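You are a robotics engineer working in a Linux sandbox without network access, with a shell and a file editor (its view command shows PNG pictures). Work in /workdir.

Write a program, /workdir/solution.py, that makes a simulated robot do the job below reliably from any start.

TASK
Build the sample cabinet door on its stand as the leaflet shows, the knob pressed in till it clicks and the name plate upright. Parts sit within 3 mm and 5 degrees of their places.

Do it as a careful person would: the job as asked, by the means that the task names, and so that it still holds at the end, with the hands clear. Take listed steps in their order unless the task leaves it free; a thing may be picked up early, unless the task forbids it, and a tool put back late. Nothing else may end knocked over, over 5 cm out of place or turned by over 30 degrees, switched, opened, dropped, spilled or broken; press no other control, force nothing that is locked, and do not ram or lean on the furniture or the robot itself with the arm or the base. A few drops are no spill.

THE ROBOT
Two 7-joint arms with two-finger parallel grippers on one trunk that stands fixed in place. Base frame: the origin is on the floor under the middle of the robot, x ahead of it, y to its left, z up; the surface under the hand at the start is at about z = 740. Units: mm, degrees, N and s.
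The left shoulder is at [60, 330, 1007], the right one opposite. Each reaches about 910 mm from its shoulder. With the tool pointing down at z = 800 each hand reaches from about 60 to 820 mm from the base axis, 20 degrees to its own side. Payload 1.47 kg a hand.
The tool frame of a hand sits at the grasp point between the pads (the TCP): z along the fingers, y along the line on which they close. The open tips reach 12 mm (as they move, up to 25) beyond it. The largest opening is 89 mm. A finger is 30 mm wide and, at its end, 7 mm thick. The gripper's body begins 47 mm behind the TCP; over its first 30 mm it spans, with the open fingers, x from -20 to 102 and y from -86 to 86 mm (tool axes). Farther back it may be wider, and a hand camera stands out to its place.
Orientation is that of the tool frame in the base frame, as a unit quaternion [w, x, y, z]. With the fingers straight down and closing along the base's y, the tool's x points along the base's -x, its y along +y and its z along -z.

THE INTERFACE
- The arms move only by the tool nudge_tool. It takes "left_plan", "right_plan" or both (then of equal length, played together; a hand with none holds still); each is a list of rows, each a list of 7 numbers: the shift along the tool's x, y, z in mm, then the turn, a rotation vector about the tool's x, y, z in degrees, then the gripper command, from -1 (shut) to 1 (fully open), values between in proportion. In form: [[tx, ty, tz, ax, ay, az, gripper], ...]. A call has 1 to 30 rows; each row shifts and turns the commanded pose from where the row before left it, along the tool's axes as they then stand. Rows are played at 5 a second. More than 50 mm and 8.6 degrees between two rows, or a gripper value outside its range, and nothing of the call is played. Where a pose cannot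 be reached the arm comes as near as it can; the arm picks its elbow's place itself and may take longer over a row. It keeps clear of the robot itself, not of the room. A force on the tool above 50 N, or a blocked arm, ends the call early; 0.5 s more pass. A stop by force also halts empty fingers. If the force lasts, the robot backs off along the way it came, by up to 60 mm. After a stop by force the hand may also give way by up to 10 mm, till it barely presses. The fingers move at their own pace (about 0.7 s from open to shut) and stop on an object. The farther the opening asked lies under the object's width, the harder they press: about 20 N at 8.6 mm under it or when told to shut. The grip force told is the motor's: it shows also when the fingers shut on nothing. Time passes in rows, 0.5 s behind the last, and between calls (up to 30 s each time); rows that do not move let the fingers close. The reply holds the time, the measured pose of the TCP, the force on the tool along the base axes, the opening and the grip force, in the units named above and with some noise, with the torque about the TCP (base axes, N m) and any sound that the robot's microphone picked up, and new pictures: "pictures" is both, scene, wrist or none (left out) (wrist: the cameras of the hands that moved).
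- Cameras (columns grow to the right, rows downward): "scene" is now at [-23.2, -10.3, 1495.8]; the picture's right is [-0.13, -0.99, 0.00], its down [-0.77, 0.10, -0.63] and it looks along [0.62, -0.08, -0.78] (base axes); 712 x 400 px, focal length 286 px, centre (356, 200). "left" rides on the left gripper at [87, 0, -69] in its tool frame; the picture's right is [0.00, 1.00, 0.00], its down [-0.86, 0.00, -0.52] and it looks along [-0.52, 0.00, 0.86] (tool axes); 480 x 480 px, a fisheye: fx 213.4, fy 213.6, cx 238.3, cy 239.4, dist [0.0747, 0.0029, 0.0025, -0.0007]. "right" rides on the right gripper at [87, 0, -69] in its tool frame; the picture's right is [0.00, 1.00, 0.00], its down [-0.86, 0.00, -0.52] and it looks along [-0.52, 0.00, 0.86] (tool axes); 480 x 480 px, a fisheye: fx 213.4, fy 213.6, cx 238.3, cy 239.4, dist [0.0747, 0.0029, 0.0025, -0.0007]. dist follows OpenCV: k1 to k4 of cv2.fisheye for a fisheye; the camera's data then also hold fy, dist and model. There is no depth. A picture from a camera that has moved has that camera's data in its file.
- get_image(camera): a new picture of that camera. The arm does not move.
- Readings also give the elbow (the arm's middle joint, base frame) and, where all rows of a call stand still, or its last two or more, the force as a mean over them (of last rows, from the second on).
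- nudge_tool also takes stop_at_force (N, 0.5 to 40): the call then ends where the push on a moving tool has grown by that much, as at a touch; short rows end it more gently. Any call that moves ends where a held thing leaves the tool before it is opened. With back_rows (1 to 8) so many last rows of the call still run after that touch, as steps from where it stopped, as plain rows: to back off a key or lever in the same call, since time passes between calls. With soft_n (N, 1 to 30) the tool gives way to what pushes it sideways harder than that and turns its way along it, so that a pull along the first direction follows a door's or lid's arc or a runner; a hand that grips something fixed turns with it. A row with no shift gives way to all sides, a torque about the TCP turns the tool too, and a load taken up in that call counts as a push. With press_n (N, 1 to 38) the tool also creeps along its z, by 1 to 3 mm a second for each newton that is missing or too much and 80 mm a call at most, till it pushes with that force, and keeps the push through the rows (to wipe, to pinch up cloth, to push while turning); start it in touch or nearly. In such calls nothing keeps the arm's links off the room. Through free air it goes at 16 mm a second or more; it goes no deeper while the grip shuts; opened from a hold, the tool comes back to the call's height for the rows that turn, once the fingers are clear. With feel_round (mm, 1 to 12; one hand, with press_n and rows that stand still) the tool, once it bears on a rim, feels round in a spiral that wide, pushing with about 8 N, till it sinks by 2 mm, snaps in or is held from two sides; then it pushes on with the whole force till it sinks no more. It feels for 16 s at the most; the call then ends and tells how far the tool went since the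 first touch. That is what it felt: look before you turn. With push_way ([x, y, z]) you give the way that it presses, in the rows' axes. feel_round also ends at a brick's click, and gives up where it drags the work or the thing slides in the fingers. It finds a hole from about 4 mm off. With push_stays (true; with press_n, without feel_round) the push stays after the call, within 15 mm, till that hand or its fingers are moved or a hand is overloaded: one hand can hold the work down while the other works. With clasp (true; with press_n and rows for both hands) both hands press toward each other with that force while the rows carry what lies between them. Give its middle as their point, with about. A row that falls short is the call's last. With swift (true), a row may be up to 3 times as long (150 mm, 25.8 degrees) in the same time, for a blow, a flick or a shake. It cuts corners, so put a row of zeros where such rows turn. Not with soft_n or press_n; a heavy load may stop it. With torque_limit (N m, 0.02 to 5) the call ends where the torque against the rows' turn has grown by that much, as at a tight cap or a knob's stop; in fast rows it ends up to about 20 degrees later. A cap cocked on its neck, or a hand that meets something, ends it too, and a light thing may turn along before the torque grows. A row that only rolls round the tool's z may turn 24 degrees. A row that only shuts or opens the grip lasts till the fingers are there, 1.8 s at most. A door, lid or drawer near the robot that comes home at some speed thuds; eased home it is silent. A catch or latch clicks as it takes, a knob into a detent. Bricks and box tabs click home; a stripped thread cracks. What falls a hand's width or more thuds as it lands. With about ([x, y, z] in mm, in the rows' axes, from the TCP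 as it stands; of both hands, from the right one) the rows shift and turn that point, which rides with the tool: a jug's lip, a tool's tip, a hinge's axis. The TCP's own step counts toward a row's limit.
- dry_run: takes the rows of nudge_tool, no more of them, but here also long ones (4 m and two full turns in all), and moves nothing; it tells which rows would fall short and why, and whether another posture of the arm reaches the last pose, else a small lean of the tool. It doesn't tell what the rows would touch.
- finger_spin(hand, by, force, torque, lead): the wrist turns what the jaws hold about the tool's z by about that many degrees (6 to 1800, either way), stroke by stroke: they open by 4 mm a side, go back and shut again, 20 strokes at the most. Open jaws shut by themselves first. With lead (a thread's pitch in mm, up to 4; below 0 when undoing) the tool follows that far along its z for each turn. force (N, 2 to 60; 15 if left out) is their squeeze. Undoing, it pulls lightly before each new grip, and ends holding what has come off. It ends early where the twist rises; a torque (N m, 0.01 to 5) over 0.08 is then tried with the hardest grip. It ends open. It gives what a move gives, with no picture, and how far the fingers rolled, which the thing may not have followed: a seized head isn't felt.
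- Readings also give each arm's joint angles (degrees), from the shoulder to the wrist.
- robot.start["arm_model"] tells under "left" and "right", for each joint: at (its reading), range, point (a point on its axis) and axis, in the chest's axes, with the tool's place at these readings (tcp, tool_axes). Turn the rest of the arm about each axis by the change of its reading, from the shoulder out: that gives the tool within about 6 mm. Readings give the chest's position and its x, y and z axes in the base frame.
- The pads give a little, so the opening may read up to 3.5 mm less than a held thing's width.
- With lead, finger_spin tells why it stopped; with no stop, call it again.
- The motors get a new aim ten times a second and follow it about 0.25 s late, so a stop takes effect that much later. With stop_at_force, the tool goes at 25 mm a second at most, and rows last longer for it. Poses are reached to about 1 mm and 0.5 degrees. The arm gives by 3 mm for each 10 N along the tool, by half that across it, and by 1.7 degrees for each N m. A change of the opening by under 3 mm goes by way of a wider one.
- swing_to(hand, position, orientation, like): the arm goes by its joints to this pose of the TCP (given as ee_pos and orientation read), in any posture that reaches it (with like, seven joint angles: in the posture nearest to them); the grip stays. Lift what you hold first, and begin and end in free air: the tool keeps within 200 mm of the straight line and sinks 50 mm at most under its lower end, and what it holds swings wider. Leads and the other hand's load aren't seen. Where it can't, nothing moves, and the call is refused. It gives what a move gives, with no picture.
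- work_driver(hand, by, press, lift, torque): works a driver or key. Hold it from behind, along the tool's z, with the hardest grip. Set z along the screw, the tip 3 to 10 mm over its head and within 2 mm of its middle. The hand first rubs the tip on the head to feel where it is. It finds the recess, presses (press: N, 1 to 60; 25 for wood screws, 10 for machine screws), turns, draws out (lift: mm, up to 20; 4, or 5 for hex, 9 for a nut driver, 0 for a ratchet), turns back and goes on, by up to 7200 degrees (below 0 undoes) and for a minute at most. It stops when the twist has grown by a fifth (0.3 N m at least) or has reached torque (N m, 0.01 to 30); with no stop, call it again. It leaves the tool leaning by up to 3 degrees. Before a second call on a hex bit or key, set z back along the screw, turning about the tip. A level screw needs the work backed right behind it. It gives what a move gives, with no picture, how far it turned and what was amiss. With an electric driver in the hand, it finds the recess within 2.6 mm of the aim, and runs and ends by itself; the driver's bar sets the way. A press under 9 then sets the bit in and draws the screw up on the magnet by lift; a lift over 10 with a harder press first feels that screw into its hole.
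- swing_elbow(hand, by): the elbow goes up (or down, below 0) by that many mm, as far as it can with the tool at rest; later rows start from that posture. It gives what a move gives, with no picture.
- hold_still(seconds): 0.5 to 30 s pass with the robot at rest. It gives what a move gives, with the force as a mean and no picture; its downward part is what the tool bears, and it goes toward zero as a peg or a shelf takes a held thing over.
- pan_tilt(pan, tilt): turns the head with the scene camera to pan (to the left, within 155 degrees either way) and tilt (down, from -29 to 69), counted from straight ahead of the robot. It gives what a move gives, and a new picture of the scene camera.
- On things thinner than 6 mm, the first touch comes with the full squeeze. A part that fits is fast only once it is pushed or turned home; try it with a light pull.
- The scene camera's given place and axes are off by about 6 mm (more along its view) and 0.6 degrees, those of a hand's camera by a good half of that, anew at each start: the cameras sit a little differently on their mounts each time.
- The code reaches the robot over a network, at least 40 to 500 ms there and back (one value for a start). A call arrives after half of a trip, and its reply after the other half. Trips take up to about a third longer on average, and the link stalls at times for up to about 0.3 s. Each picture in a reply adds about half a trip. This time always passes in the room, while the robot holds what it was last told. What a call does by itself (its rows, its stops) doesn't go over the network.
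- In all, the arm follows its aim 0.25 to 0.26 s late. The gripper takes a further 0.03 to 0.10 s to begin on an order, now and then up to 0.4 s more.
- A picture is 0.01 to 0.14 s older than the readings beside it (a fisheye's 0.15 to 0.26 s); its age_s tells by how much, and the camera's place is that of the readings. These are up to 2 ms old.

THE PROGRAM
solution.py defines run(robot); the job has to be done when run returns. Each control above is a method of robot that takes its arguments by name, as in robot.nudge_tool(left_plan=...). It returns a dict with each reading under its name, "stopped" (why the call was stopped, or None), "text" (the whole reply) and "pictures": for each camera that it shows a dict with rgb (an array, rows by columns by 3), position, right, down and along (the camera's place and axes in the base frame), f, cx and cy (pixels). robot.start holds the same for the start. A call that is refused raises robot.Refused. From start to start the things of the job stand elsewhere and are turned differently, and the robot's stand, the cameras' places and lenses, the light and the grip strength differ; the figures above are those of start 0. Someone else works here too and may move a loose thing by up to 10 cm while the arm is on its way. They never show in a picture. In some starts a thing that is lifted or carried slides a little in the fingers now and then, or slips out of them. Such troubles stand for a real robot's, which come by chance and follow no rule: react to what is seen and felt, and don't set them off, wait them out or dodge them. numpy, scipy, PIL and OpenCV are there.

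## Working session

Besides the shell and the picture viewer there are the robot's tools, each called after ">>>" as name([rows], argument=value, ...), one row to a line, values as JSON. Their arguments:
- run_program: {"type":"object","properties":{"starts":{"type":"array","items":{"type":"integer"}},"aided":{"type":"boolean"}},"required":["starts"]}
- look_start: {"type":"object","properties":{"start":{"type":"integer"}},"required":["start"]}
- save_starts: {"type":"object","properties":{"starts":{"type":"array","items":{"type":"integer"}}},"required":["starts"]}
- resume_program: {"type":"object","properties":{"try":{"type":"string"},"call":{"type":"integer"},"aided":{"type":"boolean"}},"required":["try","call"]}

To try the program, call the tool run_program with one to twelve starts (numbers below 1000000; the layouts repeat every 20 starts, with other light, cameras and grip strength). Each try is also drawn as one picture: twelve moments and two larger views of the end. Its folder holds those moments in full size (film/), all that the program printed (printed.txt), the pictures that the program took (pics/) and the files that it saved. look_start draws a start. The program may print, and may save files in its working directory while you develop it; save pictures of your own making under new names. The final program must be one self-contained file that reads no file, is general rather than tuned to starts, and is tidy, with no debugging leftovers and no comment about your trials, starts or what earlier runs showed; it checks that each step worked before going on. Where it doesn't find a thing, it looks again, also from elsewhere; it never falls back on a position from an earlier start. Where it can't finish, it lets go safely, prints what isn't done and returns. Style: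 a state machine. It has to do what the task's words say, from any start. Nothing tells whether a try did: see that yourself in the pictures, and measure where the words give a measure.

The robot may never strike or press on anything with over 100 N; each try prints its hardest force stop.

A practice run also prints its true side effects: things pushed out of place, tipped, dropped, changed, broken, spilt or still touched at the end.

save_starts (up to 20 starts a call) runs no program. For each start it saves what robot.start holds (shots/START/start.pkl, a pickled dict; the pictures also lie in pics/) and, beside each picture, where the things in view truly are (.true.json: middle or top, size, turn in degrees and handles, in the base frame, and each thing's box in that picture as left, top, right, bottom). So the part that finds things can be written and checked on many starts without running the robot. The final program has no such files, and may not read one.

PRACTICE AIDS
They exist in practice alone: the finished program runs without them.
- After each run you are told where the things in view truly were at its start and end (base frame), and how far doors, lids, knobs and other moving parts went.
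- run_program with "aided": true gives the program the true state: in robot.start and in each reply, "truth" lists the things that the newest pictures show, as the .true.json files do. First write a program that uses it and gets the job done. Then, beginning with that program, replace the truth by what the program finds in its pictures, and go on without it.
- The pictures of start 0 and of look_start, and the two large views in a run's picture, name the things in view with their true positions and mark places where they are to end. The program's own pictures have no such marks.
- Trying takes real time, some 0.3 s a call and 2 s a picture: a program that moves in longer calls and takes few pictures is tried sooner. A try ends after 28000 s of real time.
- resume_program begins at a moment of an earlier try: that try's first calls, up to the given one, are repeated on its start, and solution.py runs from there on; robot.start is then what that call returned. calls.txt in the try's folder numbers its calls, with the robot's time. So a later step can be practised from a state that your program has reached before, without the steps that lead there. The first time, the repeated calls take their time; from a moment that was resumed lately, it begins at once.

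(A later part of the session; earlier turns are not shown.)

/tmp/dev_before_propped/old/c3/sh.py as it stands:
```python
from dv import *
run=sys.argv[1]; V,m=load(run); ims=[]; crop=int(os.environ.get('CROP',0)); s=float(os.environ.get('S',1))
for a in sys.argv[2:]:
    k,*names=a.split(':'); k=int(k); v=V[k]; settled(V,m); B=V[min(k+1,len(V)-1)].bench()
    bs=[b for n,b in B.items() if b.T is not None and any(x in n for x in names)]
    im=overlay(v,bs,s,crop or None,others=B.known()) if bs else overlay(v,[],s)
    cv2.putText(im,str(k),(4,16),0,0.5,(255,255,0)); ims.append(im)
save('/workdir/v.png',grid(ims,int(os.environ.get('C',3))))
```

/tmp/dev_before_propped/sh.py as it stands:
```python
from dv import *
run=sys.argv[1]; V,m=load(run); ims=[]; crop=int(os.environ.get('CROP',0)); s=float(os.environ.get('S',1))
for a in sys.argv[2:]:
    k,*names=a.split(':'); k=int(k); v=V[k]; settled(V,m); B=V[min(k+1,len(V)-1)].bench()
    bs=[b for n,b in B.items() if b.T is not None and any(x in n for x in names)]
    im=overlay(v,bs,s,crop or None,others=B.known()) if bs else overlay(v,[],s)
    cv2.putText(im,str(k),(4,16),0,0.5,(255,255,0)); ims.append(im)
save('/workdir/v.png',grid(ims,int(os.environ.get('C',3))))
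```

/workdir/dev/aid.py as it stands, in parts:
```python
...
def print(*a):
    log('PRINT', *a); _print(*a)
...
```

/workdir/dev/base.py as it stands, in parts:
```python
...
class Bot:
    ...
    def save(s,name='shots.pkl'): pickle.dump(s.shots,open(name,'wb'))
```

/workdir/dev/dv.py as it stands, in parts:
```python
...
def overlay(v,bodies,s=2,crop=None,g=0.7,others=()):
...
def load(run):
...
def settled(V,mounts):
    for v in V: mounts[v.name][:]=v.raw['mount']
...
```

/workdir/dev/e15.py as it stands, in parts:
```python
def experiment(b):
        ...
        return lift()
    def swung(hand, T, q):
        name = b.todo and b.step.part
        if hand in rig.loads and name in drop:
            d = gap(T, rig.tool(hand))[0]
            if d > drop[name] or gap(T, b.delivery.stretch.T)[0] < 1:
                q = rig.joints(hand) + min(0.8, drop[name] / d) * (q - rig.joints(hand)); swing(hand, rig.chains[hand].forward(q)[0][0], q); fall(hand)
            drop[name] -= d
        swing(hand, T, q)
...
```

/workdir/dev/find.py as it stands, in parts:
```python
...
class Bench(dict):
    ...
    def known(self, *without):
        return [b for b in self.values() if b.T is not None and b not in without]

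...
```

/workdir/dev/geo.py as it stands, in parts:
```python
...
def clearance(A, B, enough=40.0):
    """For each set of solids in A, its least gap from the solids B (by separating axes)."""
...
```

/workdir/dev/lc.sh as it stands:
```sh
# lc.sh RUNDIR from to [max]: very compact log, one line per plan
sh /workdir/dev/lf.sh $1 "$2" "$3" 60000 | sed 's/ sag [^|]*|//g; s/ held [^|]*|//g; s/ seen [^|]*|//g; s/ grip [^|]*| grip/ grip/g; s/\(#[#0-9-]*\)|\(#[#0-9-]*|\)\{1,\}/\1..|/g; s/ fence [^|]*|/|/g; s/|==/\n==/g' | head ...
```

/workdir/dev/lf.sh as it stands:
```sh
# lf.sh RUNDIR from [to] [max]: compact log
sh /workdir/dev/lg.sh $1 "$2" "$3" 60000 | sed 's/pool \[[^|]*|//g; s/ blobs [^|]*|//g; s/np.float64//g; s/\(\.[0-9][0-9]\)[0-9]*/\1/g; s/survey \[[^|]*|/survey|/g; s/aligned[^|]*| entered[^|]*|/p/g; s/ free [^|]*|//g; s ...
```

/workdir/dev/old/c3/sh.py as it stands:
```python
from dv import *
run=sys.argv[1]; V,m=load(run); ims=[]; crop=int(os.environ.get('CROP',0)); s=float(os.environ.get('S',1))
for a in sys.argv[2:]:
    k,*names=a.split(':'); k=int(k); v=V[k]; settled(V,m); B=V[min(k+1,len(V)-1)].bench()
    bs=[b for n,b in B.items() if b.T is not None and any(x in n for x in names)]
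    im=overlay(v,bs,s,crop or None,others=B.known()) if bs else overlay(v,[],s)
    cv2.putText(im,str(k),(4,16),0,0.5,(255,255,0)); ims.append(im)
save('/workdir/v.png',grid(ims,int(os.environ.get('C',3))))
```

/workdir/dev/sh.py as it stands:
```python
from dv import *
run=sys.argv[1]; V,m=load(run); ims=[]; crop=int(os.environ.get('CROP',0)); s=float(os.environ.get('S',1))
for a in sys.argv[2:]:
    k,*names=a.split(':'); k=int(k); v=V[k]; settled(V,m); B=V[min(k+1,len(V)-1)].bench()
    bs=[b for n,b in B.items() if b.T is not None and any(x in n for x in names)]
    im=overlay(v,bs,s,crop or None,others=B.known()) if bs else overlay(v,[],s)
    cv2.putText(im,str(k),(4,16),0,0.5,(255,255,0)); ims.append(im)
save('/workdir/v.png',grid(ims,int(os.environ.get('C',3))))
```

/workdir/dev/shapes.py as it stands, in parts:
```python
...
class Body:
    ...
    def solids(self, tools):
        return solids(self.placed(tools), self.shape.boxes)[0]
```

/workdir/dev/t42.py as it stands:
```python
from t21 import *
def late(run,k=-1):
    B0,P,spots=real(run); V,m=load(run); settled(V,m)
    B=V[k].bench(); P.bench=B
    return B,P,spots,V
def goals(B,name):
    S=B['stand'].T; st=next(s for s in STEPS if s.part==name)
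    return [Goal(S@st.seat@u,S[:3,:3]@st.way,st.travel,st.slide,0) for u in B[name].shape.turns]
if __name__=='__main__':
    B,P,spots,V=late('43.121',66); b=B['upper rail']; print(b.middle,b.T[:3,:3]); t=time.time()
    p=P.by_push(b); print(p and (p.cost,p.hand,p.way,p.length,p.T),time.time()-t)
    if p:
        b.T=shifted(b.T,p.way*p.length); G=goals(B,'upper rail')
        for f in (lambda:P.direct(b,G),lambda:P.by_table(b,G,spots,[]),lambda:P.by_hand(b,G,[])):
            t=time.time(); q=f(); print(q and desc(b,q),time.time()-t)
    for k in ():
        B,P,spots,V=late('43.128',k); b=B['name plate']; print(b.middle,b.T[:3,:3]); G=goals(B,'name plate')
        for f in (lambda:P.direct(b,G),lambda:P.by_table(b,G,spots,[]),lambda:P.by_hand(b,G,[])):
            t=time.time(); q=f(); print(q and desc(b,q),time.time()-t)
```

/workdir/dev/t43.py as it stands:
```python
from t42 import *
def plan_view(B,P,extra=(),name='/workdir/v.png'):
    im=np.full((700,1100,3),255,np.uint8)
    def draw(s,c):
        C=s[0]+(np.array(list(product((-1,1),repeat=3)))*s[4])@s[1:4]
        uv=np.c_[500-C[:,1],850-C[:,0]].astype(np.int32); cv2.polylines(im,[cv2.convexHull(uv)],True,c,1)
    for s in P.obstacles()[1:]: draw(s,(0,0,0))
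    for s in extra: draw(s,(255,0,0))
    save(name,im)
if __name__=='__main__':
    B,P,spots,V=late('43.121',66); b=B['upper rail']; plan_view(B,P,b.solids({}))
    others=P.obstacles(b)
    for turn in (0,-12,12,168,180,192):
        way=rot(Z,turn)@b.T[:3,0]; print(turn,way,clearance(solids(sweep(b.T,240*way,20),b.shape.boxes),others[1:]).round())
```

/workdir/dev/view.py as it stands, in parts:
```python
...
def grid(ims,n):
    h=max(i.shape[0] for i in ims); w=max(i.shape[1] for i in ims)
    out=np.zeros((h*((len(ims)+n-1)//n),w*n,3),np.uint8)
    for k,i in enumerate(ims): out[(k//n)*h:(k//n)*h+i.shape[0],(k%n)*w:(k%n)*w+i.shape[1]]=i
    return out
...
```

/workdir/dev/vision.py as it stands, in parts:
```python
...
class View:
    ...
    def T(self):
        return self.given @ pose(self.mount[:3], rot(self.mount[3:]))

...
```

>>> run_program(starts=[40,41,42,43,44,45,46,47,48,49,50,51], aided=true)

```text
start 40: the program ran to its end; ended at 1344 s after 909 calls; force stops 0; side effects: none; picture: runs/046_start40/film.png
truly, at the start (base frame, mm): sample stand middle [575.0, -127.0, 756.0], turned -87.0 degrees; plain stile middle [635.0, 47.0, 854.0], turned -94.0 degrees; drilled stile middle [587.0, 117.0, 854.0], turned -94.0 degrees; door rail middle [469.0, -364.0, 759.0], turned 89.0 degrees; door rail middle [444.0, -54.0, 759.0], turned -96.0 degrees; door panel middle [651.0, -362.0, 814.0], turned -88.0 degrees; crown moulding middle [371.0, -55.0, 751.0], turned 96.0 degrees; name plate middle [576.0, -365.0, 773.0], turned -88.0 degrees; square knob middle [698.0, 2.0, 758.0], turned 64.0 degrees; panel holder middle [616.0, -363.0, 754.0], turned -88.0 degrees; stile holder middle [579.0, 84.0, 755.0], turned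 -94.0 degrees; slate strip middle [576.0, 237.0, 746.0], turned -87.0 degrees; wick cup middle [616.0, -486.0, 769.0], turned -90.0 degrees; amber strip middle [626.0, 237.0, 746.0], turned -94.0 degrees
truly, at the end (base frame, mm): sample stand middle [575.0, -127.0, 756.0], turned -87.0 degrees; plain stile middle [581.0, -50.0, 856.0], turned -87.0 degrees; drilled stile middle [588.0, -202.0, 856.0], turned -88.0 degrees; door rail middle [585.0, -126.0, 791.0], turned 93.0 degrees; door rail middle [585.0, -126.0, 943.0], turned -87.0 degrees; door panel middle [585.0, -126.0, 867.0], turned -87.0 degrees; crown moulding middle [585.0, -126.0, 964.0], turned 93.0 degrees; name plate middle [523.0, -298.0, 742.0], turned -91.0 degrees; square knob middle [571.0, -208.0, 917.0], turned -88.0 degrees
lower rail: the right hand lost its load
crown: the right hand lost its load
name plate: the right hand lost its load
name plate: no grasp serves
name plate: no grasp serves
name plate: no grasp serves
name plate: no grasp serves
name plate: no grasp serves
name plate: no grasp serves
name plate: no grasp serves
name plate: no grasp serves
Not done: name plate

start 41: the program ran to its end; ended at 826 s after 444 calls; force stops 0; side effects: none; picture: runs/046_start41/film.png
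truly, at the start (base frame, mm): sample stand middle [348.0, 147.0, 756.0], turned -98.0 degrees; plain stile middle [595.0, 36.0, 854.0], turned -102.0 degrees; drilled stile middle [556.0, 111.0, 854.0], turned -102.0 degrees; door rail middle [300.0, -314.0, 759.0], turned 0.0 degrees; door rail middle [390.0, -75.0, 759.0], turned -92.0 degrees; door panel middle [578.0, -307.0, 814.0], turned -108.0 degrees; crown moulding middle [295.0, -149.0, 751.0], turned -95.0 degrees; name plate middle [507.0, -284.0, 773.0], turned -108.0 degrees; square knob middle [512.0, -92.0, 758.0], turned 103.0 degrees; panel holder middle [545.0, -296.0, 754.0], turned -108.0 degrees; stile holder middle [545.0, 80.0, 755.0], turned -102.0 degrees; slate strip middle [476.0, 237.0, 746.0], turned -87.0 degrees; amber strip middle [526.0, 237.0, 746.0], turned -94.0 degrees; leaflet middle [799.0, -151.0, 873.0], turned -87.0 degrees; wick cup middle [516.0, -486.0, 769.0], turned -90.0 degrees; pearl strip middle [576.0, 237.0, 746.0], turned -88.0 degrees
truly, at the end (base frame, mm): sample stand middle [348.0, 147.0, 756.0], turned -98.0 degrees; plain stile middle [368.0, 221.0, 856.0], turned -98.0 degrees; drilled stile middle [348.0, 70.0, 856.0], turned -98.0 degrees; door rail middle [358.0, 145.0, 791.0], turned -98.0 degrees; door rail middle [390.0, -75.0, 759.0], turned -92.0 degrees; door panel middle [620.0, -102.0, 743.0], turned 4.0 degrees; crown moulding middle [295.0, -149.0, 751.0], turned -95.0 degrees; name plate middle [507.0, -284.0, 773.0], turned -108.0 degrees; square knob middle [512.0, -92.0, 758.0], turned 103.0 degrees; wick cup middle [516.0, -486.0, 769.0], turned -90.0 degrees; black strip middle [491.0, 377.0, 746.0], turned -88.0 degrees
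panel: the right hand lost its load
panel: the right arm was stopped on its way
Not done: panel, upper rail, crown, knob, name plate

start 42: the program ran to its end; ended at 1253 s after 754 calls; force stops 0; side effects: none; picture: runs/046_start42/film.png
truly, at the start (base frame, mm): sample stand middle [498.0, -82.0, 756.0], turned -91.0 degrees; plain stile middle [578.0, 124.0, 854.0], turned -96.0 degrees; drilled stile middle [532.0, 195.0, 854.0], turned -96.0 degrees; door rail middle [362.0, -290.0, 759.0], turned -84.0 degrees; door rail middle [351.0, -45.0, 759.0], turned -75.0 degrees; door panel middle [524.0, -297.0, 814.0], turned -84.0 degrees; crown moulding middle [276.0, -142.0, 751.0], turned -92.0 degrees; name plate middle [450.0, -305.0, 773.0], turned -84.0 degrees; square knob middle [397.0, 183.0, 758.0], turned 136.0 degrees; panel holder middle [489.0, -300.0, 754.0], turned -84.0 degrees; stile holder middle [523.0, 163.0, 755.0], turned -96.0 degrees; slate strip middle [476.0, 287.0, 746.0], turned -87.0 degrees; wick cup middle [516.0, -436.0, 769.0], turned -90.0 degrees; leaflet middle [794.0, -131.0, 873.0], turned -95.0 degrees; amber strip middle [526.0, 287.0, 746.0], turned -94.0 degrees; basil pot middle [621.0, -436.0, 791.0], turned -90.0 degrees
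truly, at the end (base frame, mm): sample stand middle [498.0, -82.0, 756.0], turned -91.0 degrees; plain stile middle [509.0, -6.0, 856.0], turned -91.0 degrees; drilled stile middle [506.0, -158.0, 856.0], turned -91.0 degrees; door rail middle [508.0, -81.0, 791.0], turned -91.0 degrees; door rail middle [508.0, -82.0, 943.0], turned -91.0 degrees; door panel middle [508.0, -81.0, 867.0], turned -91.0 degrees; crown moulding middle [508.0, -82.0, 965.0], turned -91.0 degrees; name plate middle [456.0, -81.0, 775.0], turned 89.0 degrees; square knob middle [489.0, -163.0, 917.0], turned -91.0 degrees; wick cup middle [516.0, -436.0, 769.0], turned -90.0 degrees; black strip middle [491.0, 427.0, 746.0], turned -88.0 degrees; wick cup middle [516.0, -518.0, 769.0], turned -90.0 degrees
lower rail: the right hand lost its load
upper rail: the right hand lost its load
name plate: the right hand lost its load
name plate: the right hand lost its load
The door is built.

start 43: the program ran to its end; ended at 1101 s after 774 calls; force stops 0; side effects: none; picture: runs/046_start43/film.png
truly, at the start (base frame, mm): sample stand middle [479.0, -129.0, 756.0], turned -99.0 degrees; plain stile middle [603.0, 66.0, 854.0], turned -91.0 degrees; drilled stile middle [552.0, 133.0, 854.0], turned -91.0 degrees; door rail middle [289.0, 45.0, 759.0], turned 103.0 degrees; door rail middle [365.0, -83.0, 759.0], turned -88.0 degrees; door panel middle [488.0, -356.0, 814.0], turned -96.0 degrees; crown moulding middle [274.0, -172.0, 751.0], turned 106.0 degrees; name plate middle [413.0, -349.0, 773.0], turned -96.0 degrees; square knob middle [392.0, 49.0, 758.0], turned -84.0 degrees; slate strip middle [476.0, 237.0, 746.0], turned -87.0 degrees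; stile holder middle [546.0, 100.0, 755.0], turned -91.0 degrees; amber strip middle [526.0, 237.0, 746.0], turned -94.0 degrees; pearl strip middle [576.0, 237.0, 746.0], turned -88.0 degrees; square stone tile middle [641.0, 237.0, 746.0], turned -96.0 degrees; panel holder middle [453.0, -353.0, 754.0], turned -96.0 degrees; black strip middle [491.0, 377.0, 746.0], turned -88.0 degrees
truly, at the end (base frame, mm): sample stand middle [479.0, -129.0, 756.0], turned -99.0 degrees; plain stile middle [501.0, -55.0, 856.0], turned -99.0 degrees; drilled stile middle [477.0, -206.0, 856.0], turned -99.0 degrees; door rail middle [489.0, -131.0, 791.0], turned 81.0 degrees; door rail middle [489.0, -130.0, 943.0], turned -99.0 degrees; door panel middle [489.0, -130.0, 867.0], turned -99.0 degrees; crown moulding middle [489.0, -130.0, 964.0], turned 81.0 degrees; name plate middle [438.0, -122.0, 775.0], turned 81.0 degrees; square knob middle [459.0, -208.0, 917.0], turned 81.0 degrees; panel holder middle [453.0, -354.0, 754.0], turned -95.0 degrees; wick cup middle [516.0, -486.0, 769.0], turned -90.0 degrees; black strip middle [491.0, 377.0, 746.0], turned -88.0 degrees
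upper rail: the right hand lost its load
crown: the right hand lost its load
name plate: the right hand lost its load
name plate: the part has been moved
The door is built.

start 44: the program ran to its end; ended at 756 s after 475 calls; force stops 0; side effects: none; picture: runs/046_start44/film.png
truly, at the start (base frame, mm): sample stand middle [531.0, -161.0, 756.0], turned -91.0 degrees; plain stile middle [625.0, 30.0, 854.0], turned -85.0 degrees; drilled stile middle [567.0, 91.0, 854.0], turned -85.0 degrees; door rail middle [420.0, 72.0, 759.0], turned 99.0 degrees; door rail middle [409.0, -130.0, 759.0], turned -95.0 degrees; door panel middle [527.0, -399.0, 814.0], turned -92.0 degrees; crown moulding middle [336.0, -300.0, 751.0], turned -89.0 degrees; name plate middle [452.0, -396.0, 773.0], turned -92.0 degrees; square knob middle [428.0, -262.0, 758.0], turned -160.0 degrees; stile holder middle [565.0, 58.0, 755.0], turned -85.0 degrees; panel holder middle [492.0, -397.0, 754.0], turned -92.0 degrees; slate strip middle [526.0, 187.0, 746.0], turned -87.0 degrees; amber strip middle [576.0, 187.0, 746.0], turned -94.0 degrees; pearl strip middle [626.0, 187.0, 746.0], turned -88.0 degrees; wick cup middle [566.0, -536.0, 769.0], turned -90.0 degrees
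truly, at the end (base frame, mm): sample stand middle [531.0, -161.0, 756.0], turned -91.0 degrees; plain stile middle [543.0, -85.0, 856.0], turned -91.0 degrees; drilled stile middle [540.0, -237.0, 856.0], turned -91.0 degrees; door rail middle [542.0, -162.0, 791.0], turned 89.0 degrees; door rail middle [541.0, -162.0, 943.0], turned -91.0 degrees; door panel middle [542.0, -161.0, 867.0], turned -91.0 degrees; crown moulding middle [542.0, -162.0, 964.0], turned -91.0 degrees; name plate middle [490.0, -160.0, 775.0], turned -91.0 degrees; square knob middle [523.0, -242.0, 917.0], turned 89.0 degrees; panel holder middle [492.0, -398.0, 754.0], turned -92.0 degrees
The door is built.

start 45: the program ran to its end; ended at 1273 s after 809 calls; force stops 0; side effects: none; picture: runs/046_start45/film.png
truly, at the start (base frame, mm): sample stand middle [525.0, -122.0, 756.0], turned 100.0 degrees; plain stile middle [558.0, 87.0, 854.0], turned -90.0 degrees; drilled stile middle [505.0, 153.0, 854.0], turned -90.0 degrees; door rail middle [333.0, -301.0, 759.0], turned 77.0 degrees; door rail middle [367.0, -105.0, 759.0], turned -93.0 degrees; door panel middle [594.0, -350.0, 814.0], turned -78.0 degrees; crown moulding middle [261.0, -116.0, 751.0], turned -92.0 degrees; name plate middle [520.0, -366.0, 773.0], turned -78.0 degrees; square knob middle [361.0, -2.0, 758.0], turned -137.0 degrees; stile holder middle [500.0, 120.0, 755.0], turned -90.0 degrees; panel holder middle [559.0, -357.0, 754.0], turned -78.0 degrees; slate strip middle [476.0, 237.0, 746.0], turned -87.0 degrees; wick cup middle [516.0, -486.0, 769.0], turned -90.0 degrees; amber strip middle [526.0, 237.0, 746.0], turned -94.0 degrees; pearl strip middle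 [576.0, 237.0, 746.0], turned -88.0 degrees; basil pot middle [621.0, -486.0, 791.0], turned -90.0 degrees
truly, at the end (base frame, mm): sample stand middle [525.0, -122.0, 756.0], turned 100.0 degrees; plain stile middle [528.0, -199.0, 856.0], turned 100.0 degrees; drilled stile middle [502.0, -48.0, 856.0], turned 100.0 degrees; door rail middle [515.0, -124.0, 791.0], turned 100.0 degrees; door rail middle [515.0, -122.0, 943.0], turned -80.0 degrees; door panel middle [515.0, -125.0, 867.0], turned 100.0 degrees; crown moulding middle [257.0, -113.0, 759.0], turned -92.0 degrees; name plate middle [519.0, -366.0, 773.0], turned -78.0 degrees; square knob middle [420.0, -400.0, 750.0], turned -180.0 degrees; wick cup middle [514.0, -489.0, 769.0], turned -90.0 degrees; black strip middle [491.0, 377.0, 746.0], turned -88.0 degrees
panel: the right hand lost its load
upper rail: the right hand lost its load
upper rail: the right hand lost its load
crown: the right hand lost its load
crown: no grasp serves
crown: no grasp serves
crown: no grasp serves
crown: no grasp serves
crown: no grasp serves
crown: no grasp serves
crown: no grasp serves
crown: no grasp serves
Not done: crown, knob, name plate

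start 46: the program ran to its end; ended at 1624 s after 876 calls; force stops 0; side effects: none; picture: runs/046_start46/film.png
truly, at the start (base frame, mm): 
truly, at the end (base frame, mm): sample stand middle [531.0, -37.0, 756.0], turned -94.0 degrees; plain stile middle [546.0, 38.0, 856.0], turned -94.0 degrees; drilled stile middle [535.0, -113.0, 856.0], turned -94.0 degrees; door rail middle [541.0, -37.0, 791.0], turned 86.0 degrees; door rail middle [541.0, -37.0, 943.0], turned -94.0 degrees; door panel middle [541.0, -38.0, 867.0], turned -94.0 degrees; crown moulding middle [541.0, -38.0, 964.0], turned -94.0 degrees; name plate middle [302.0, -80.0, 742.0], turned 91.0 degrees; square knob middle [517.0, -117.0, 917.0], turned 16.0 degrees
knob: the part is not where it was
knob: the right hand lost its load
name plate: the right hand lost its load
name plate: the part is not where it seemed to be
name plate: the fingers did not shut on the part
Not done: name plate

start 47: the program crashed; ended at 782 s after 491 calls; force stops 0; side effects: sd plate is still touched; picture: runs/046_start47/film.png
truly, at the start (base frame, mm): sample stand middle [541.0, -93.0, 756.0], turned 91.0 degrees; plain stile middle [641.0, 98.0, 854.0], turned -100.0 degrees; drilled stile middle [601.0, 173.0, 854.0], turned -100.0 degrees; door rail middle [379.0, 170.0, 759.0], turned -171.0 degrees; door rail middle [423.0, -33.0, 759.0], turned -87.0 degrees; door panel middle [465.0, -307.0, 814.0], turned -87.0 degrees; crown moulding middle [291.0, -146.0, 751.0], turned -85.0 degrees; name plate middle [390.0, -311.0, 773.0], turned -87.0 degrees; square knob middle [333.0, 88.0, 758.0], turned 120.0 degrees; panel holder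 middle [430.0, -309.0, 754.0], turned -87.0 degrees; wick cup middle [566.0, -436.0, 769.0], turned -90.0 degrees; basil pot middle [671.0, -436.0, 791.0], turned -90.0 degrees; wick cup middle [566.0, -518.0, 769.0], turned -90.0 degrees; stile holder middle [590.0, 141.0, 755.0], turned -100.0 degrees; slate strip middle [526.0, 287.0, 746.0], turned -87.0 degrees; chives pot middle [671.0, -518.0, 793.0], turned -10.0 degrees
truly, at the end (base frame, mm): sample stand middle [541.0, -93.0, 756.0], turned 91.0 degrees; plain stile middle [532.0, -169.0, 856.0], turned 91.0 degrees; drilled stile middle [530.0, -17.0, 856.0], turned 90.0 degrees; door rail middle [530.0, -93.0, 791.0], turned -89.0 degrees; door rail middle [531.0, -93.0, 943.0], turned -89.0 degrees; door panel middle [531.0, -93.0, 867.0], turned -89.0 degrees; crown moulding middle [531.0, -92.0, 964.0], turned -89.0 degrees; name plate middle [747.0, -456.0, 1088.0], turned -79.0 degrees; square knob middle [547.0, -12.0, 917.0], turned 94.0 degrees; basil pot middle [671.0, -436.0, 791.0], turned -90.0 degrees; chives pot middle [671.0, -518.0, 793.0], turned -10.0 degrees; sage pot middle [671.0, -600.0, 791.0], turned -50.0 degrees; wick cup middle [566.0, -436.0, 769.0], turned -90.0 degrees; wick cup middle [566.0, -518.0, 769.0], turned -90.0 degrees; wick cup middle [566.0, -600.0, 769.0], turned -90.0 degrees
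Traceback (most recent call last):
  File "solution.py", line 1380, in call
    self.now = getattr(self.robot, control)(**arguments)
               ~~~~~~~~~~~~~~~~~~~~~~~~~~~~^^^^^^^^^^^^^
Refused: it found no way there; nothing moved

During handling of the above exception, another exception occurred:

Traceback (most recent call last):
  File "solution.py", line 1445, in swing
    self.call('swing_to', hand=hand, position=T[:3, 3].tolist(), orientation=[w, x, y, z], like=q.tolist())
    ~~~~~~~~~^^^^^^^^^^^^^^^^^^^^^^^^^^^^^^^^^^^^^^^^^^^^^^^^^^^^^^^^^^^^^^^^^^^^^^^^^^^^^^^^^^^^^^^^^^^^^^
  File "solution.py", line 2080, in call
    try: return _call(self, control, **kw)
                ~~~~~^^^^^^^^^^^^^^^^^^^^^
  File "solution.py", line 1382, in call
    raise Refusal(f'{control} was refused: {refusal}')
<run_path>.Refusal: swing_to was refused: it found no way there; nothing moved

During handling of the above exception, another exception occurred:

Traceback (most recent call last):
  File "solution.py", line 2106, in run
    try: experiment(b) if 'experiment' in globals() else b.run()
         ~~~~~~~~~~^^^
  File "solution.py", line 2132, in experiment
    b.run()
    ~~~~~^^
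  File "solution.py", line 1511, in run
    state = state()
  File "solution.py", line 1862, in carry
    if not self.travel(self.hand, self.delivery.stretch):
           ~~~~~~~~~~~^^^^^^^^^^^^^^^^^^^^^^^^^^^^^^^^^^
  File "solution.py", line 1564, in travel
    rig.swing(hand, T, q)
    ~~~~~~~~~^^^^^^^^^^^^
  File "solution.py", line 2130, in swung
    swing(hand, T, q)
    ~~~~~^^^^^^^^^^^^
  File "solution.py", line 1451, in swing
    self.swing(hand, self.chains[hand].forward(middle)[0][0], middle, halvings - 1)
    ~~~~~~~~~~^^^^^^^^^^^^^^^^^^^^^^^^^^^^^^^^^^^^^^^^^^^^^^^^^^^^^^^^^^^^^^^^^^^^^
TypeError: experiment.<locals>.swung() takes 3 positional arguments but 4 were given

start 48: the program ran to its end; ended at 1049 s after 750 calls; force stops 0; side effects: none; picture: runs/046_start48/film.png
truly, at the start (base frame, mm): sample stand middle [523.0, -32.0, 756.0], turned -91.0 degrees; plain stile middle [562.0, 146.0, 854.0], turned -103.0 degrees; drilled stile middle [525.0, 222.0, 854.0], turned -103.0 degrees; door rail middle [412.0, -265.0, 759.0], turned 8.0 degrees; door rail middle [411.0, 1.0, 759.0], turned -91.0 degrees; door panel middle [597.0, -268.0, 814.0], turned -91.0 degrees; crown moulding middle [314.0, -49.0, 751.0], turned 77.0 degrees; name plate middle [522.0, -267.0, 773.0], turned -91.0 degrees; square knob middle [664.0, -44.0, 758.0], turned -9.0 degrees; panel holder middle [562.0, -267.0, 754.0], turned -91.0 degrees; stile holder middle [513.0, 191.0, 755.0], turned -103.0 degrees; wick cup middle [566.0, -386.0, 769.0], turned -90.0 degrees; slate strip middle [526.0, 337.0, 746.0], turned -87.0 degrees; basil pot middle [671.0, -386.0, 791.0], turned -90.0 degrees; amber strip middle [576.0, 337.0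, 746.0], turned -94.0 degrees; wick cup middle [566.0, -468.0, 769.0], turned -90.0 degrees
truly, at the end (base frame, mm): sample stand middle [523.0, -32.0, 756.0], turned -91.0 degrees; plain stile middle [534.0, 44.0, 856.0], turned -91.0 degrees; drilled stile middle [532.0, -109.0, 856.0], turned -91.0 degrees; door rail middle [533.0, -33.0, 791.0], turned -91.0 degrees; door rail middle [533.0, -33.0, 943.0], turned -90.0 degrees; door panel middle [533.0, -33.0, 867.0], turned -91.0 degrees; crown moulding middle [533.0, -32.0, 965.0], turned 89.0 degrees; name plate middle [315.0, -49.0, 742.0], turned 45.0 degrees; square knob middle [515.0, -113.0, 917.0], turned 89.0 degrees
name plate: the right hand lost its load
name plate: the part has been moved
name plate: the part has been moved
name plate: the part has been moved
name plate: the part has been moved
Not done: name plate

start 49: the program ran to its end; ended at 1128 s after 656 calls; force stops 0; side effects: none; picture: runs/046_start49/film.png
truly, at the start (base frame, mm): sample stand middle [539.0, -229.0, 756.0], turned 90.0 degrees; plain stile middle [650.0, -36.0, 854.0], turned -98.0 degrees; drilled stile middle [607.0, 37.0, 854.0], turned -98.0 degrees; door rail middle [433.0, -436.0, 759.0], turned -85.0 degrees; door rail middle [426.0, -145.0, 759.0], turned -92.0 degrees; door panel middle [616.0, -463.0, 814.0], turned -97.0 degrees; crown moulding middle [345.0, -243.0, 751.0], turned -97.0 degrees; name plate middle [542.0, -454.0, 773.0], turned -97.0 degrees; square knob middle [656.0, -182.0, 758.0], turned 88.0 degrees; stile holder middle [597.0, 5.0, 755.0], turned -98.0 degrees; slate strip middle [526.0, 137.0, 746.0], turned -87.0 degrees; amber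 strip middle [576.0, 137.0, 746.0], turned -94.0 degrees; pearl strip middle [626.0, 137.0, 746.0], turned -88.0 degrees; square stone tile middle [691.0, 137.0, 746.0], turned -96.0 degrees; black strip middle [541.0, 277.0, 746.0], turned -88.0 degrees; copper strip middle [601.0, 277.0, 746.0], turned -89.0 degrees
truly, at the end (base frame, mm): sample stand middle [539.0, -229.0, 756.0], turned 90.0 degrees; plain stile middle [530.0, -306.0, 856.0], turned 91.0 degrees; drilled stile middle [529.0, -153.0, 856.0], turned 90.0 degrees; door rail middle [529.0, -229.0, 791.0], turned -90.0 degrees; door rail middle [529.0, -229.0, 943.0], turned -89.0 degrees; door panel middle [529.0, -229.0, 867.0], turned -90.0 degrees; crown moulding middle [529.0, -230.0, 965.0], turned -89.0 degrees; name plate middle [581.0, -229.0, 775.0], turned 90.0 degrees; square knob middle [546.0, -148.0, 917.0], turned 100.0 degrees
lower rail: the right hand lost its load
name plate: the right hand lost its load
The door is built.

start 50: the program ran to its end; ended at 1192 s after 750 calls; force stops 0; side effects: none; picture: runs/046_start50/film.png
truly, at the start (base frame, mm): sample stand middle [469.0, -124.0, 756.0], turned -94.0 degrees; plain stile middle [534.0, 57.0, 854.0], turned -98.0 degrees; drilled stile middle [491.0, 129.0, 854.0], turned -98.0 degrees; door rail middle [414.0, -364.0, 759.0], turned -109.0 degrees; door rail middle [364.0, -96.0, 759.0], turned -96.0 degrees; door panel middle [584.0, -343.0, 814.0], turned -87.0 degrees; crown moulding middle [304.0, -155.0, 751.0], turned -88.0 degrees; name plate middle [509.0, -348.0, 773.0], turned -87.0 degrees; square knob middle [280.0, 37.0, 758.0], turned -29.0 degrees; panel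 holder middle [549.0, -345.0, 754.0], turned -87.0 degrees; stile holder middle [481.0, 97.0, 755.0], turned -98.0 degrees; wick cup middle [516.0, -486.0, 769.0], turned -90.0 degrees; slate strip middle [476.0, 237.0, 746.0], turned -87.0 degrees; amber strip middle [526.0, 237.0, 746.0], turned -94.0 degrees; basil pot middle [621.0, -486.0, 791.0], turned -90.0 degrees; pearl strip middle [576.0, 237.0, 746.0], turned -88.0 degrees
truly, at the end (base frame, mm): sample stand middle [469.0, -124.0, 756.0], turned -94.0 degrees; plain stile middle [483.0, -48.0, 856.0], turned -93.0 degrees; drilled stile middle [474.0, -200.0, 856.0], turned -93.0 degrees; door rail middle [479.0, -124.0, 791.0], turned -94.0 degrees; door rail middle [479.0, -124.0, 943.0], turned -93.0 degrees; door panel middle [479.0, -125.0, 867.0], turned -94.0 degrees; crown moulding middle [479.0, -124.0, 964.0], turned -94.0 degrees; name plate middle [465.0, -298.0, 757.0], turned -87.0 degrees; square knob middle [457.0, -204.0, 917.0], turned 87.0 degrees; wick cup middle [516.0, -486.0, 769.0], turned -90.0 degrees; black strip middle [491.0, 377.0, 746.0], turned -88.0 degrees
name plate: the right hand lost its load
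name plate: the part is not where it seemed to be
name plate: no grasp serves
name plate: no grasp serves
name plate: no grasp serves
name plate: no grasp serves
name plate: no grasp serves
name plate: no grasp serves
Not done: name plate

start 51: the program crashed; ended at 260 s after 173 calls; force stops 0; side effects: sd stile1 is still touched; picture: runs/046_start51/film.png
truly, at the start (base frame, mm): sample stand middle [538.0, -181.0, 756.0], turned -91.0 degrees; plain stile middle [653.0, -2.0, 854.0], turned -89.0 degrees; drilled stile middle [599.0, 63.0, 854.0], turned -89.0 degrees; door rail middle [419.0, -10.0, 759.0], turned 3.0 degrees; door rail middle [418.0, -116.0, 759.0], turned -89.0 degrees; door panel middle [566.0, -411.0, 814.0], turned -90.0 degrees; crown moulding middle [328.0, -193.0, 751.0], turned -87.0 degrees; name plate middle [491.0, -410.0, 773.0], turned -90.0 degrees; square knob middle [467.0, 134.0, 750.0], turned 37.0 degrees; amber strip middle [471.0, 202.0, 746.0], turned -83.0 degrees; slate strip middle [526.0, 187.0, 746.0], turned -87.0 degrees; panel holder middle [531.0, -410.0, 754.0], turned -90.0 degrees; stile holder middle [595.0, 30.0, 755.0], turned -89.0 degrees; pearl strip middle [626.0, 187.0, 746.0], turned -88.0 degrees; black strip middle [541.0, 327.0, 746.0], turned -88.0 degrees
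truly, at the end (base frame, mm): sample stand middle [538.0, -181.0, 756.0], turned -91.0 degrees; plain stile middle [548.0, -105.0, 856.0], turned -90.0 degrees; drilled stile middle [608.0, 12.0, 876.0], turned -89.0 degrees; door rail middle [419.0, -10.0, 759.0], turned 3.0 degrees; door rail middle [418.0, -116.0, 759.0], turned -89.0 degrees; door panel middle [566.0, -411.0, 814.0], turned -90.0 degrees; crown moulding middle [328.0, -193.0, 751.0], turned -87.0 degrees; name plate middle [491.0, -410.0, 773.0], turned -90.0 degrees; square knob middle [338.0, -441.0, 750.0], turned -46.0 degrees; stile holder middle [595.0, 30.0, 755.0], turned -89.0 degrees; pearl strip middle [626.0, 187.0, 746.0], turned -88.0 degrees; slate strip middle [526.0, 187.0, 746.0], turned -87.0 degrees; square stone tile middle [691.0, 187.0, 746.0], turned -96.0 degrees; amber strip middle [471.0, 202.0, 746.0], turned -83.0 degrees; leaflet middle [825.0, -223.0, 873.0], turned -99.0 degrees; closing rail middle [776.0, 272.0, 759.0], turned -90.0 degrees
Traceback (most recent call last):
  File "solution.py", line 2106, in run
    try: experiment(b) if 'experiment' in globals() else b.run()
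         ~~~~~~~~~~^^^
  File "solution.py", line 2132, in experiment
    b.run()
    ~~~~~^^
  File "solution.py", line 1511, in run
    state = state()
  File "solution.py", line 1862, in carry
    if not self.travel(self.hand, self.delivery.stretch):
           ~~~~~~~~~~~^^^^^^^^^^^^^^^^^^^^^^^^^^^^^^^^^^
  File "solution.py", line 1564, in travel
    rig.swing(hand, T, q)
    ~~~~~~~~~^^^^^^^^^^^^
  File "solution.py", line 2129, in swung
    drop[name] -= d
    ~~~~^^^^^^
KeyError: 'drilled stile'
```

```bash
cd /workdir/dev; export OMP_NUM_THREADS=1; sed -i 's/    def swung(hand, T, q):/    def swung(hand, T, q, *more):\n        if more: return swing(hand, T, q, *more)/; s/            drop\[name\] -= d/            if name in drop: drop[name] -= d/' e15.py; for s in 40 46 48 50 43; do echo "--- $s"; sh lc.sh 046_start$s 'DROP name' 'zzzz' 1900 | sed 's/ marks \[[^]]*\]//g'; echo; done; echo --- 41;  sh lc.sh 046_start41 'DROP panel' 'zzzz' 900; tail -n 12 ../runs/046_start41/log.txt | cut -c1-300
```

```text
--- 40
DROP name plate [550.7 -349.6 857.9] 31.24|PRINT name plate: the right hand lost its load|#109-#110| sits 2.43 0.33 0.33 122.96|#111-#117|  leaning ((0.81), (132.30)) ((0.83), (140.50))||survey|#118-#121||PRINT name plate: no grasp serves|#122-#127||PRINT name plate: no grasp serves|#128-#133||PRINT name plate: no grasp serves|#134-#139|  leaning ((0.84), (116.43)) ((0.85), (119.19))||survey|#140-#143||PRINT name plate: no grasp serves|#144-#149||PRINT name plate: no grasp serves|#150-#155||PRINT name plate: no grasp serves|#156-#161||PRINT name plate: no grasp serves|#162-#168|  leaning ((0.81), (90.68)) ((0.83), (95.33))||survey|#169-#172||PRINT name plate: no grasp serves|PRINT Not done: name plate|


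--- 46
DROP name plate [499.6 -291. 936.6] 159.18|PRINT name plate: the right hand lost its load|#100-#101| sits 1.68 0.36 0.28 125.7|#102-#108|  leaning None ((0.82), (96.99))||survey|#109-#112|
== push name plate right [-1. -0.3 0. ] 100.65 -6.71| pushed 108.65 [1.1, 0.2, 0.6]|#113-#116|
== push name plate right [-1. -0.3 0. ] 96.0 -7.0| pushed 104.0 [0.3, -0.3, 0.4]|#117-#120|
== push name plate right [-1. -0.3 0. ] 85.16 -7.08| pushed 93.16 [0.2, -1.7, -0.3]|#121-#124|
== push name plate right [-1. -0.3 0. ] 85.16 -7.19| pushed 93.16 [0.4, 0.4, 0.0]|#125-#128|
== push name plate right [-1. -0.3 0. ] 77.42 -7.24| pushed 85.42 [-0.5, -0.8, 0.3]|#129-#132|PRINT name plate: the part is not where it seemed to be|#133-#139|  leaning ((0.83), (117.82)) ((0.85), (118.35))||survey|#140-#143|
== name plate right 74.81 11.77 lean [0.3 0.3] 0.0 0|#144..| grip 0.0 22.3|PRINT name plate: the fingers did not shut on the part|#146-#151|  leaning ((0.82), (85.60)) ((0.82), (86.52))||survey|#152-#155|
== name plate right 72.92 9.58 lean [0.3 0.3] 0.0 0|#156..| grip 69.9 27.7|#158-#159..|PRINT Not done: name plate|


--- 48
DROP name plate [440.9 -170.1 869.6] 64.13|PRINT name plate: the right hand lost its load|#80-#85|  leaning ((0.84), (117.17)) ((0.85), (118.27))||survey|#86-#89|
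== name plate right 70 23.86 lean [0.3 55. ] 0 0|#90..| grip 69.9 27.6|#92-#93..|PRINT name plate: the part has been moved|#98-#99..|
== name plate right 70 21.68 lean [0.3 55. ] 0 0|#104..| grip 70.0 28.0|#106-#107..|PRINT name plate: the part has been moved|#112-#113..|
== name plate right 70 21.67 lean [0.3 55. ] 0 0|#118..| grip 70.0 27.7|#120-#121..|PRINT name plate: the part has been moved|#126-#127..|
== name plate right 70 21.68 lean [0.3 55. ] 0 0|#132..| grip 70.2 27.9|#134-#135..|PRINT name plate: the part has been moved|#139-#140|PRINT Not done: name plate|


--- 50
DROP name plate [495.2 -349.7 943.6] 126.19|PRINT name plate: the right hand lost its load|#84-#85| sits 2.52 0.45 0.26 125.83|#86-#91|  leaning None ((0.77), (96.04))||survey|#92-#95|
== push name plate right [-1. -0.3 0. ] 128.0 -6.31| pushed 50.46 [-1.3, -0.2, 0.3]|#96-#99|PRINT name plate: the part is not where it seemed to be|#100-#106|  leaning ((0.49), (35.11)) ((0.79), (84.10))||survey|#107-#110||PRINT name plate: no grasp serves|#111-#117|  leaning ((0.66), (34.72)) ((0.81), (89.31))||survey|#118-#121||PRINT name plate: no grasp serves|#122-#127||PRINT name plate: no grasp serves|#128-#133||PRINT name plate: no grasp serves|#134-#139||PRINT name plate: no grasp serves|#140-#145|  leaning ((0.53), (24.76)) ((0.75), (105.76))||survey|#146-#149||PRINT name plate: no grasp serves|PRINT Not done: name plate|


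--- 43
DROP name plate [295.6 -218. 877.8] 38.68|PRINT name plate: the right hand lost its load|#109-#115|  leaning ((0.85), (162.64)) ((0.85), (167.47))||survey|#116-#119|
== name plate right 70 23.14 lean [0.3 55. ] 0 0|#120..| grip 69.7 27.6|#122-#123..|PRINT name plate: the part has been moved|#128-#129..|
== name plate right 70 22.88 lean [0.3 55. ] 0 0|#134..| grip 70.0 27.7|#136-#137..| grip 69.9 27.8|#142-#143..| door [-0.6 0.4] -0.42 0.63 267.29|#146-#147| door [0.3 1.3] 0.15 0.51 237.89| p ! nudge_tool 1089.7 {'ool went since the first touch': [-1.3, 1.0, -0.3]}| felt [-1.4 -1.7 0.5] [8.4, -6.2, 5.5]| pressed [-1.5 -1.8 0.4] [4.6, -3.3, 12.5]|#148| sits 1.25 1.09 0.86 71.93|PRINT The door is built.|


--- 41
DROP panel [580.5 -201.5 982.4] 7.17|PRINT panel: the right hand lost its load|#46-#51|  leaning None ((0.76), (208.81))|survey|#52-#53
== push panel right [0.9 -0.4 0. ] 23.23 -8.54|PRINT panel: the right arm was stopped on its way|#54-#62|  leaning ((0.80), (284.15)) ((0.78), (298.59))|survey|#63-#64
== push panel left [-0.3 -1. 0. ] 32.0 0.88| pushed 40.0 [0.1, -0.7, 0.4]|#65-#66
== push panel left [-0.3 -1. 0. ] 32.0 0.63| pushed 40.0 [-0.6, 0.0, 0.7]|#67-#68
== push panel right [-0.4 0.9 0. ] 30.97 -2.49| pushed 38.97 [-1.0, 0.0, 0.2]|#69-#70
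== push panel right [-0.5 0.9 0. ] 15.48 -2.23| pushed 23.48 [-0.1, -0.9, 0.5]|#71-#72
== push panel right [-0.5 0.9 0. ] 15.48 -2.3| pushed 23.48 [0.4, 0.3, -0.3]|#73-#74
== push panel right [-0.5 0.9 0. ] 15.48 -2.39| pushed 23.48 [-0.5, -0.4, -1.0]|#75-#76
== push panel right [-0.5 0.9 0. ] 15.48 -2.28| pushed 23.48 [-0.4, -0.5, -0.1]|PRINT      #72 right 752.2
== push panel right [-0.5  0.9  0. ] 15.48 -2.3
  pushed 23.48 [0.4, 0.3, -0.3]
     #73 right 773.7
     #74 right 778.1
== push panel right [-0.5  0.9  0. ] 15.48 -2.39
  pushed 23.48 [-0.5, -0.4, -1.0]
     #75 right 799.5
     #76 right 803.9
== push panel right [-0.5  0.9  0. ] 15.48 -2.28
  pushed 23.48 [-0.4, -0.5, -0.1]
PRINT Not done: panel, upper rail, crown, knob, name plate
```

```bash
cd /workdir/dev; export OMP_NUM_THREADS=1; grep -B3 "was stopped on its way" ../runs/046_start41/log.txt | cut -c1-420; grep -A16 "#92 " ../runs/046_start48/log.txt | cut -c1-150;  grep -B6 "has been moved" ../runs/046_start48/log.txt | grep "seen\|held"; grep "seen\|held" ../runs/046_start43/log.txt | tail -n 14;  grep "seen\|held" ../runs/046_start42/log.txt | tail -n 9; S=2 CROP=420 C=3 python3 sh.py 46.48 92:name 94:name 95:name 96:name 110:name 124:name
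```

```text
     #52 right 471.3
     #53 right 476.5
== push panel right [ 0.9 -0.4  0. ] 23.23 -8.54
PRINT panel: the right arm was stopped on its way
     #92 right 680.5
     #93 scene 681.6
  held [-0.2 -0.2 -0.9] [-0.   0.3  0.2] 0.69 59.36 59.36 
     #94 right 687.3
     #95 scene 688.4
  held [ 0.4 -0.1 -2. ] [-0.   0.3 -0.2] 0.73 90.29 90.29 
     #96 left 701.8
  seen 3.09 0.36 0.89 72.7
     #97 left 708.8
  seen 7.19 1.14 0.48 119.36
PRINT name plate: the part has been moved
     #98 right 723.8
     #99 scene 725.0
  held [0.2 0.7 0.7] [-0.6  0.2 -0.4] 0.84 97.39 97.39 
     #100 right 742.7
     #101 right 746.3
     #102 right 749.8
  held [ 0.4 -0.1 -2. ] [-0.   0.3 -0.2] 0.73 90.29 90.29 
  seen 3.09 0.36 0.89 72.7
  seen 7.19 1.14 0.48 119.36
  held [-1.  0. -0.] [ 0.2 -0.  -0.1] 0.77 106.27 106.27 
  seen 3.0 0.43 0.83 72.73
  seen 5.44 0.93 0.5 119.26
  held [-0.3  0.  -0.5] [0.3 0.1 0.3] 0.79 108.07 108.07 
  seen 1.92 0.25 0.87 72.9
  seen 5.75 0.36 0.51 119.28
  held [ 0.2 -0.9  0.7] [ 0.5 -0.3 -0.5] 0.78 91.7 91.7 
  held [-0.7  0.1  0.1] [ 0.2  0.3 -0.3] 0.83 111.57 111.57 
  seen 6.32 1.43 0.67 71.03
  seen 1.99 0.27 0.77 72.72
  seen 6.44 1.45 0.47 119.18
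  held [-1.4 -1.   2.5] [-0.  -1.7 -0.2] 0.71 66.86 75.4 SLID
  held [ 0.  -0.3 -0. ] [-0.2  0.  -0.1] 0.72 77.02 77.02 
  seen 0.66 0.16 0.73 109.63
  seen 0.64 0.09 0.78 113.91
  held [-0.1  0.4 -0.7] [-0.2  0.7 -0.3] 0.83 89.75 89.75 
  held [-0.4 -0.3 -1.1] [-0.2  0.1  0.2] 0.72 82.95 82.95 
  seen 0.28 0.1 0.87 80.45
  seen 0.28 0.5 0.65 97.04
  held [-0.3 -0.1 -0.3] [ 0.1 -0.8  0.1] 0.77 90.85 90.85 
  held [1.  0.4 2.6] [-0.1 -0.8 -0.1] 0.81 61.49 76.57 SLID
  held [-0.1  0.1  0. ] [-0.   0.2 -0. ] 0.8 78.05 78.05 
  held [-0.5  0.   0.2] [ 0.1  0.5 -0. ] 0.83 79.63 79.63 
  seen 0.46 0.42 0.83 67.28
  held [-0.1  0.4 -0.3] [-0.1 -0.   0.2] 0.85 68.59 68.59 
  held [-0.2  0.2 -0.8] [-0.3 -0.1 -0. ] 0.82 75.86 75.86 
  seen 0.69 0.23 0.9 73.22
  seen 1.44 0.94 0.82 101.94
  held [0.7 0.4 0.2] [-0.3 -0.4 -0.1] 0.81 118.84 118.84 
  held [0.4 0.1 0.3] [-0.3 -0.7  0.1] 0.82 76.96 76.96 
  held [0.4 0.2 0.5] [-0.2 -0.7 -0.1] 0.84 79.88 79.88 
   ! nudge_tool 1239.0 {'stopped': ' 5 (left hand): it sank and bears again, or is held from two sides; the commanded pose is now the measured one', 'ool went since the first touch': [-0.6, 0.6, -21.0]}
```

View /workdir/v.png

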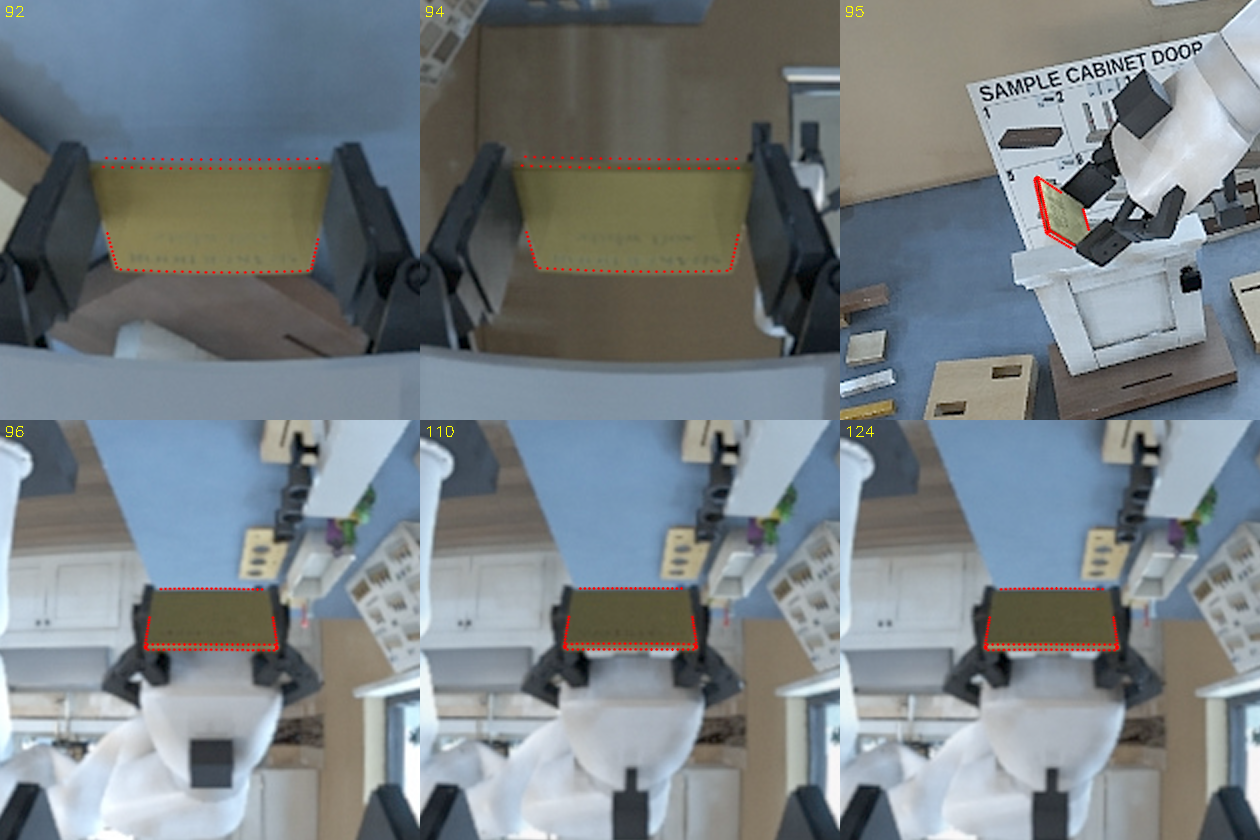

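```bash
cd /workdir/dev; export OMP_NUM_THREADS=1; grep -n "#54 " ../runs/046_start41/log.txt; awk '{for(i=1;i<=NF;i++) if ($i+0>474 && $i+0<492 && i<5) {print; break}}' ../runs/046_start41/calls.txt | cut -c1-330 | head; head -3 ../runs/046_start41/calls.txt | cut -c1-200; cat > t46.py <<'E'
from t43 import *
ims=[]
for run,k,name in (('46.40',121,'name plate'),('46.50',95,'name plate'),('46.50',110,'name plate'),('46.45',-2,'crown'),('46.46',112,'name plate')):
    V,m=load(run); settled(V,m); B=V[k+1].bench(); b=B[name]; print(run,b.middle,b.T[2,:3],{n:round(clearance(b.solids({})[None],o.solids({}))[0]) for n,o in B.items() if o is not b and o.T is not None and clearance(b.solids({})[None],o.solids({}))[0]<39})
    for j in (k-1,k): ims.append(overlay(V[j],[b],1.5,340,others=B.known()))
save('/workdir/v.png',grid(ims,4))
E
python3 t46.py
```

```text
129:     #54 right 499.6
274 475.2 s swing_to
275 476.5 s hold_still
276 476.8 s get_image
277 483.5 s nudge_tool
278 485.5 s swing_to
279 487.3 s swing_to
280 489.2 s swing_to
281 490.6 s swing_to
1 2.2 s swing_to
2 3.6 s swing_to
3 5.5 s swing_to
46.40 [ 522.97 -299.22  742.  ] [-0.  1.  0.] {'stand': 15, 'panel holder': 1}
46.50 [ 472.84 -297.1   769.93] [-0.02 -1.   -0.04] {'stand': 13, 'panel holder': -2}Traceback (most recent call last):
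  File "/workdir/dev/t46.py", line 4, in <module>
    V,m=load(run); settled(V,m); B=V[k+1].bench(); b=B[name]; print(run,b.middle,b.T[2,:3],{n:round(clearance(b.solids({})[None],o.solids({}))[0]) for n,o in B.items() if o is not b and o.T is not None and clearance(b.solids({})[None],o.solids({}))[0]<39})
                                                                        ^^^^^^^^
  File "shapes.py", line 176, in middle
    return apply(self.T, self.shape.middle)
  File "geo.py", line 59, in apply
    return P @ T[:3, :3].T + T[:3, 3]
               ~^^^^^^^^
TypeError: 'NoneType' object is not subscriptable
```

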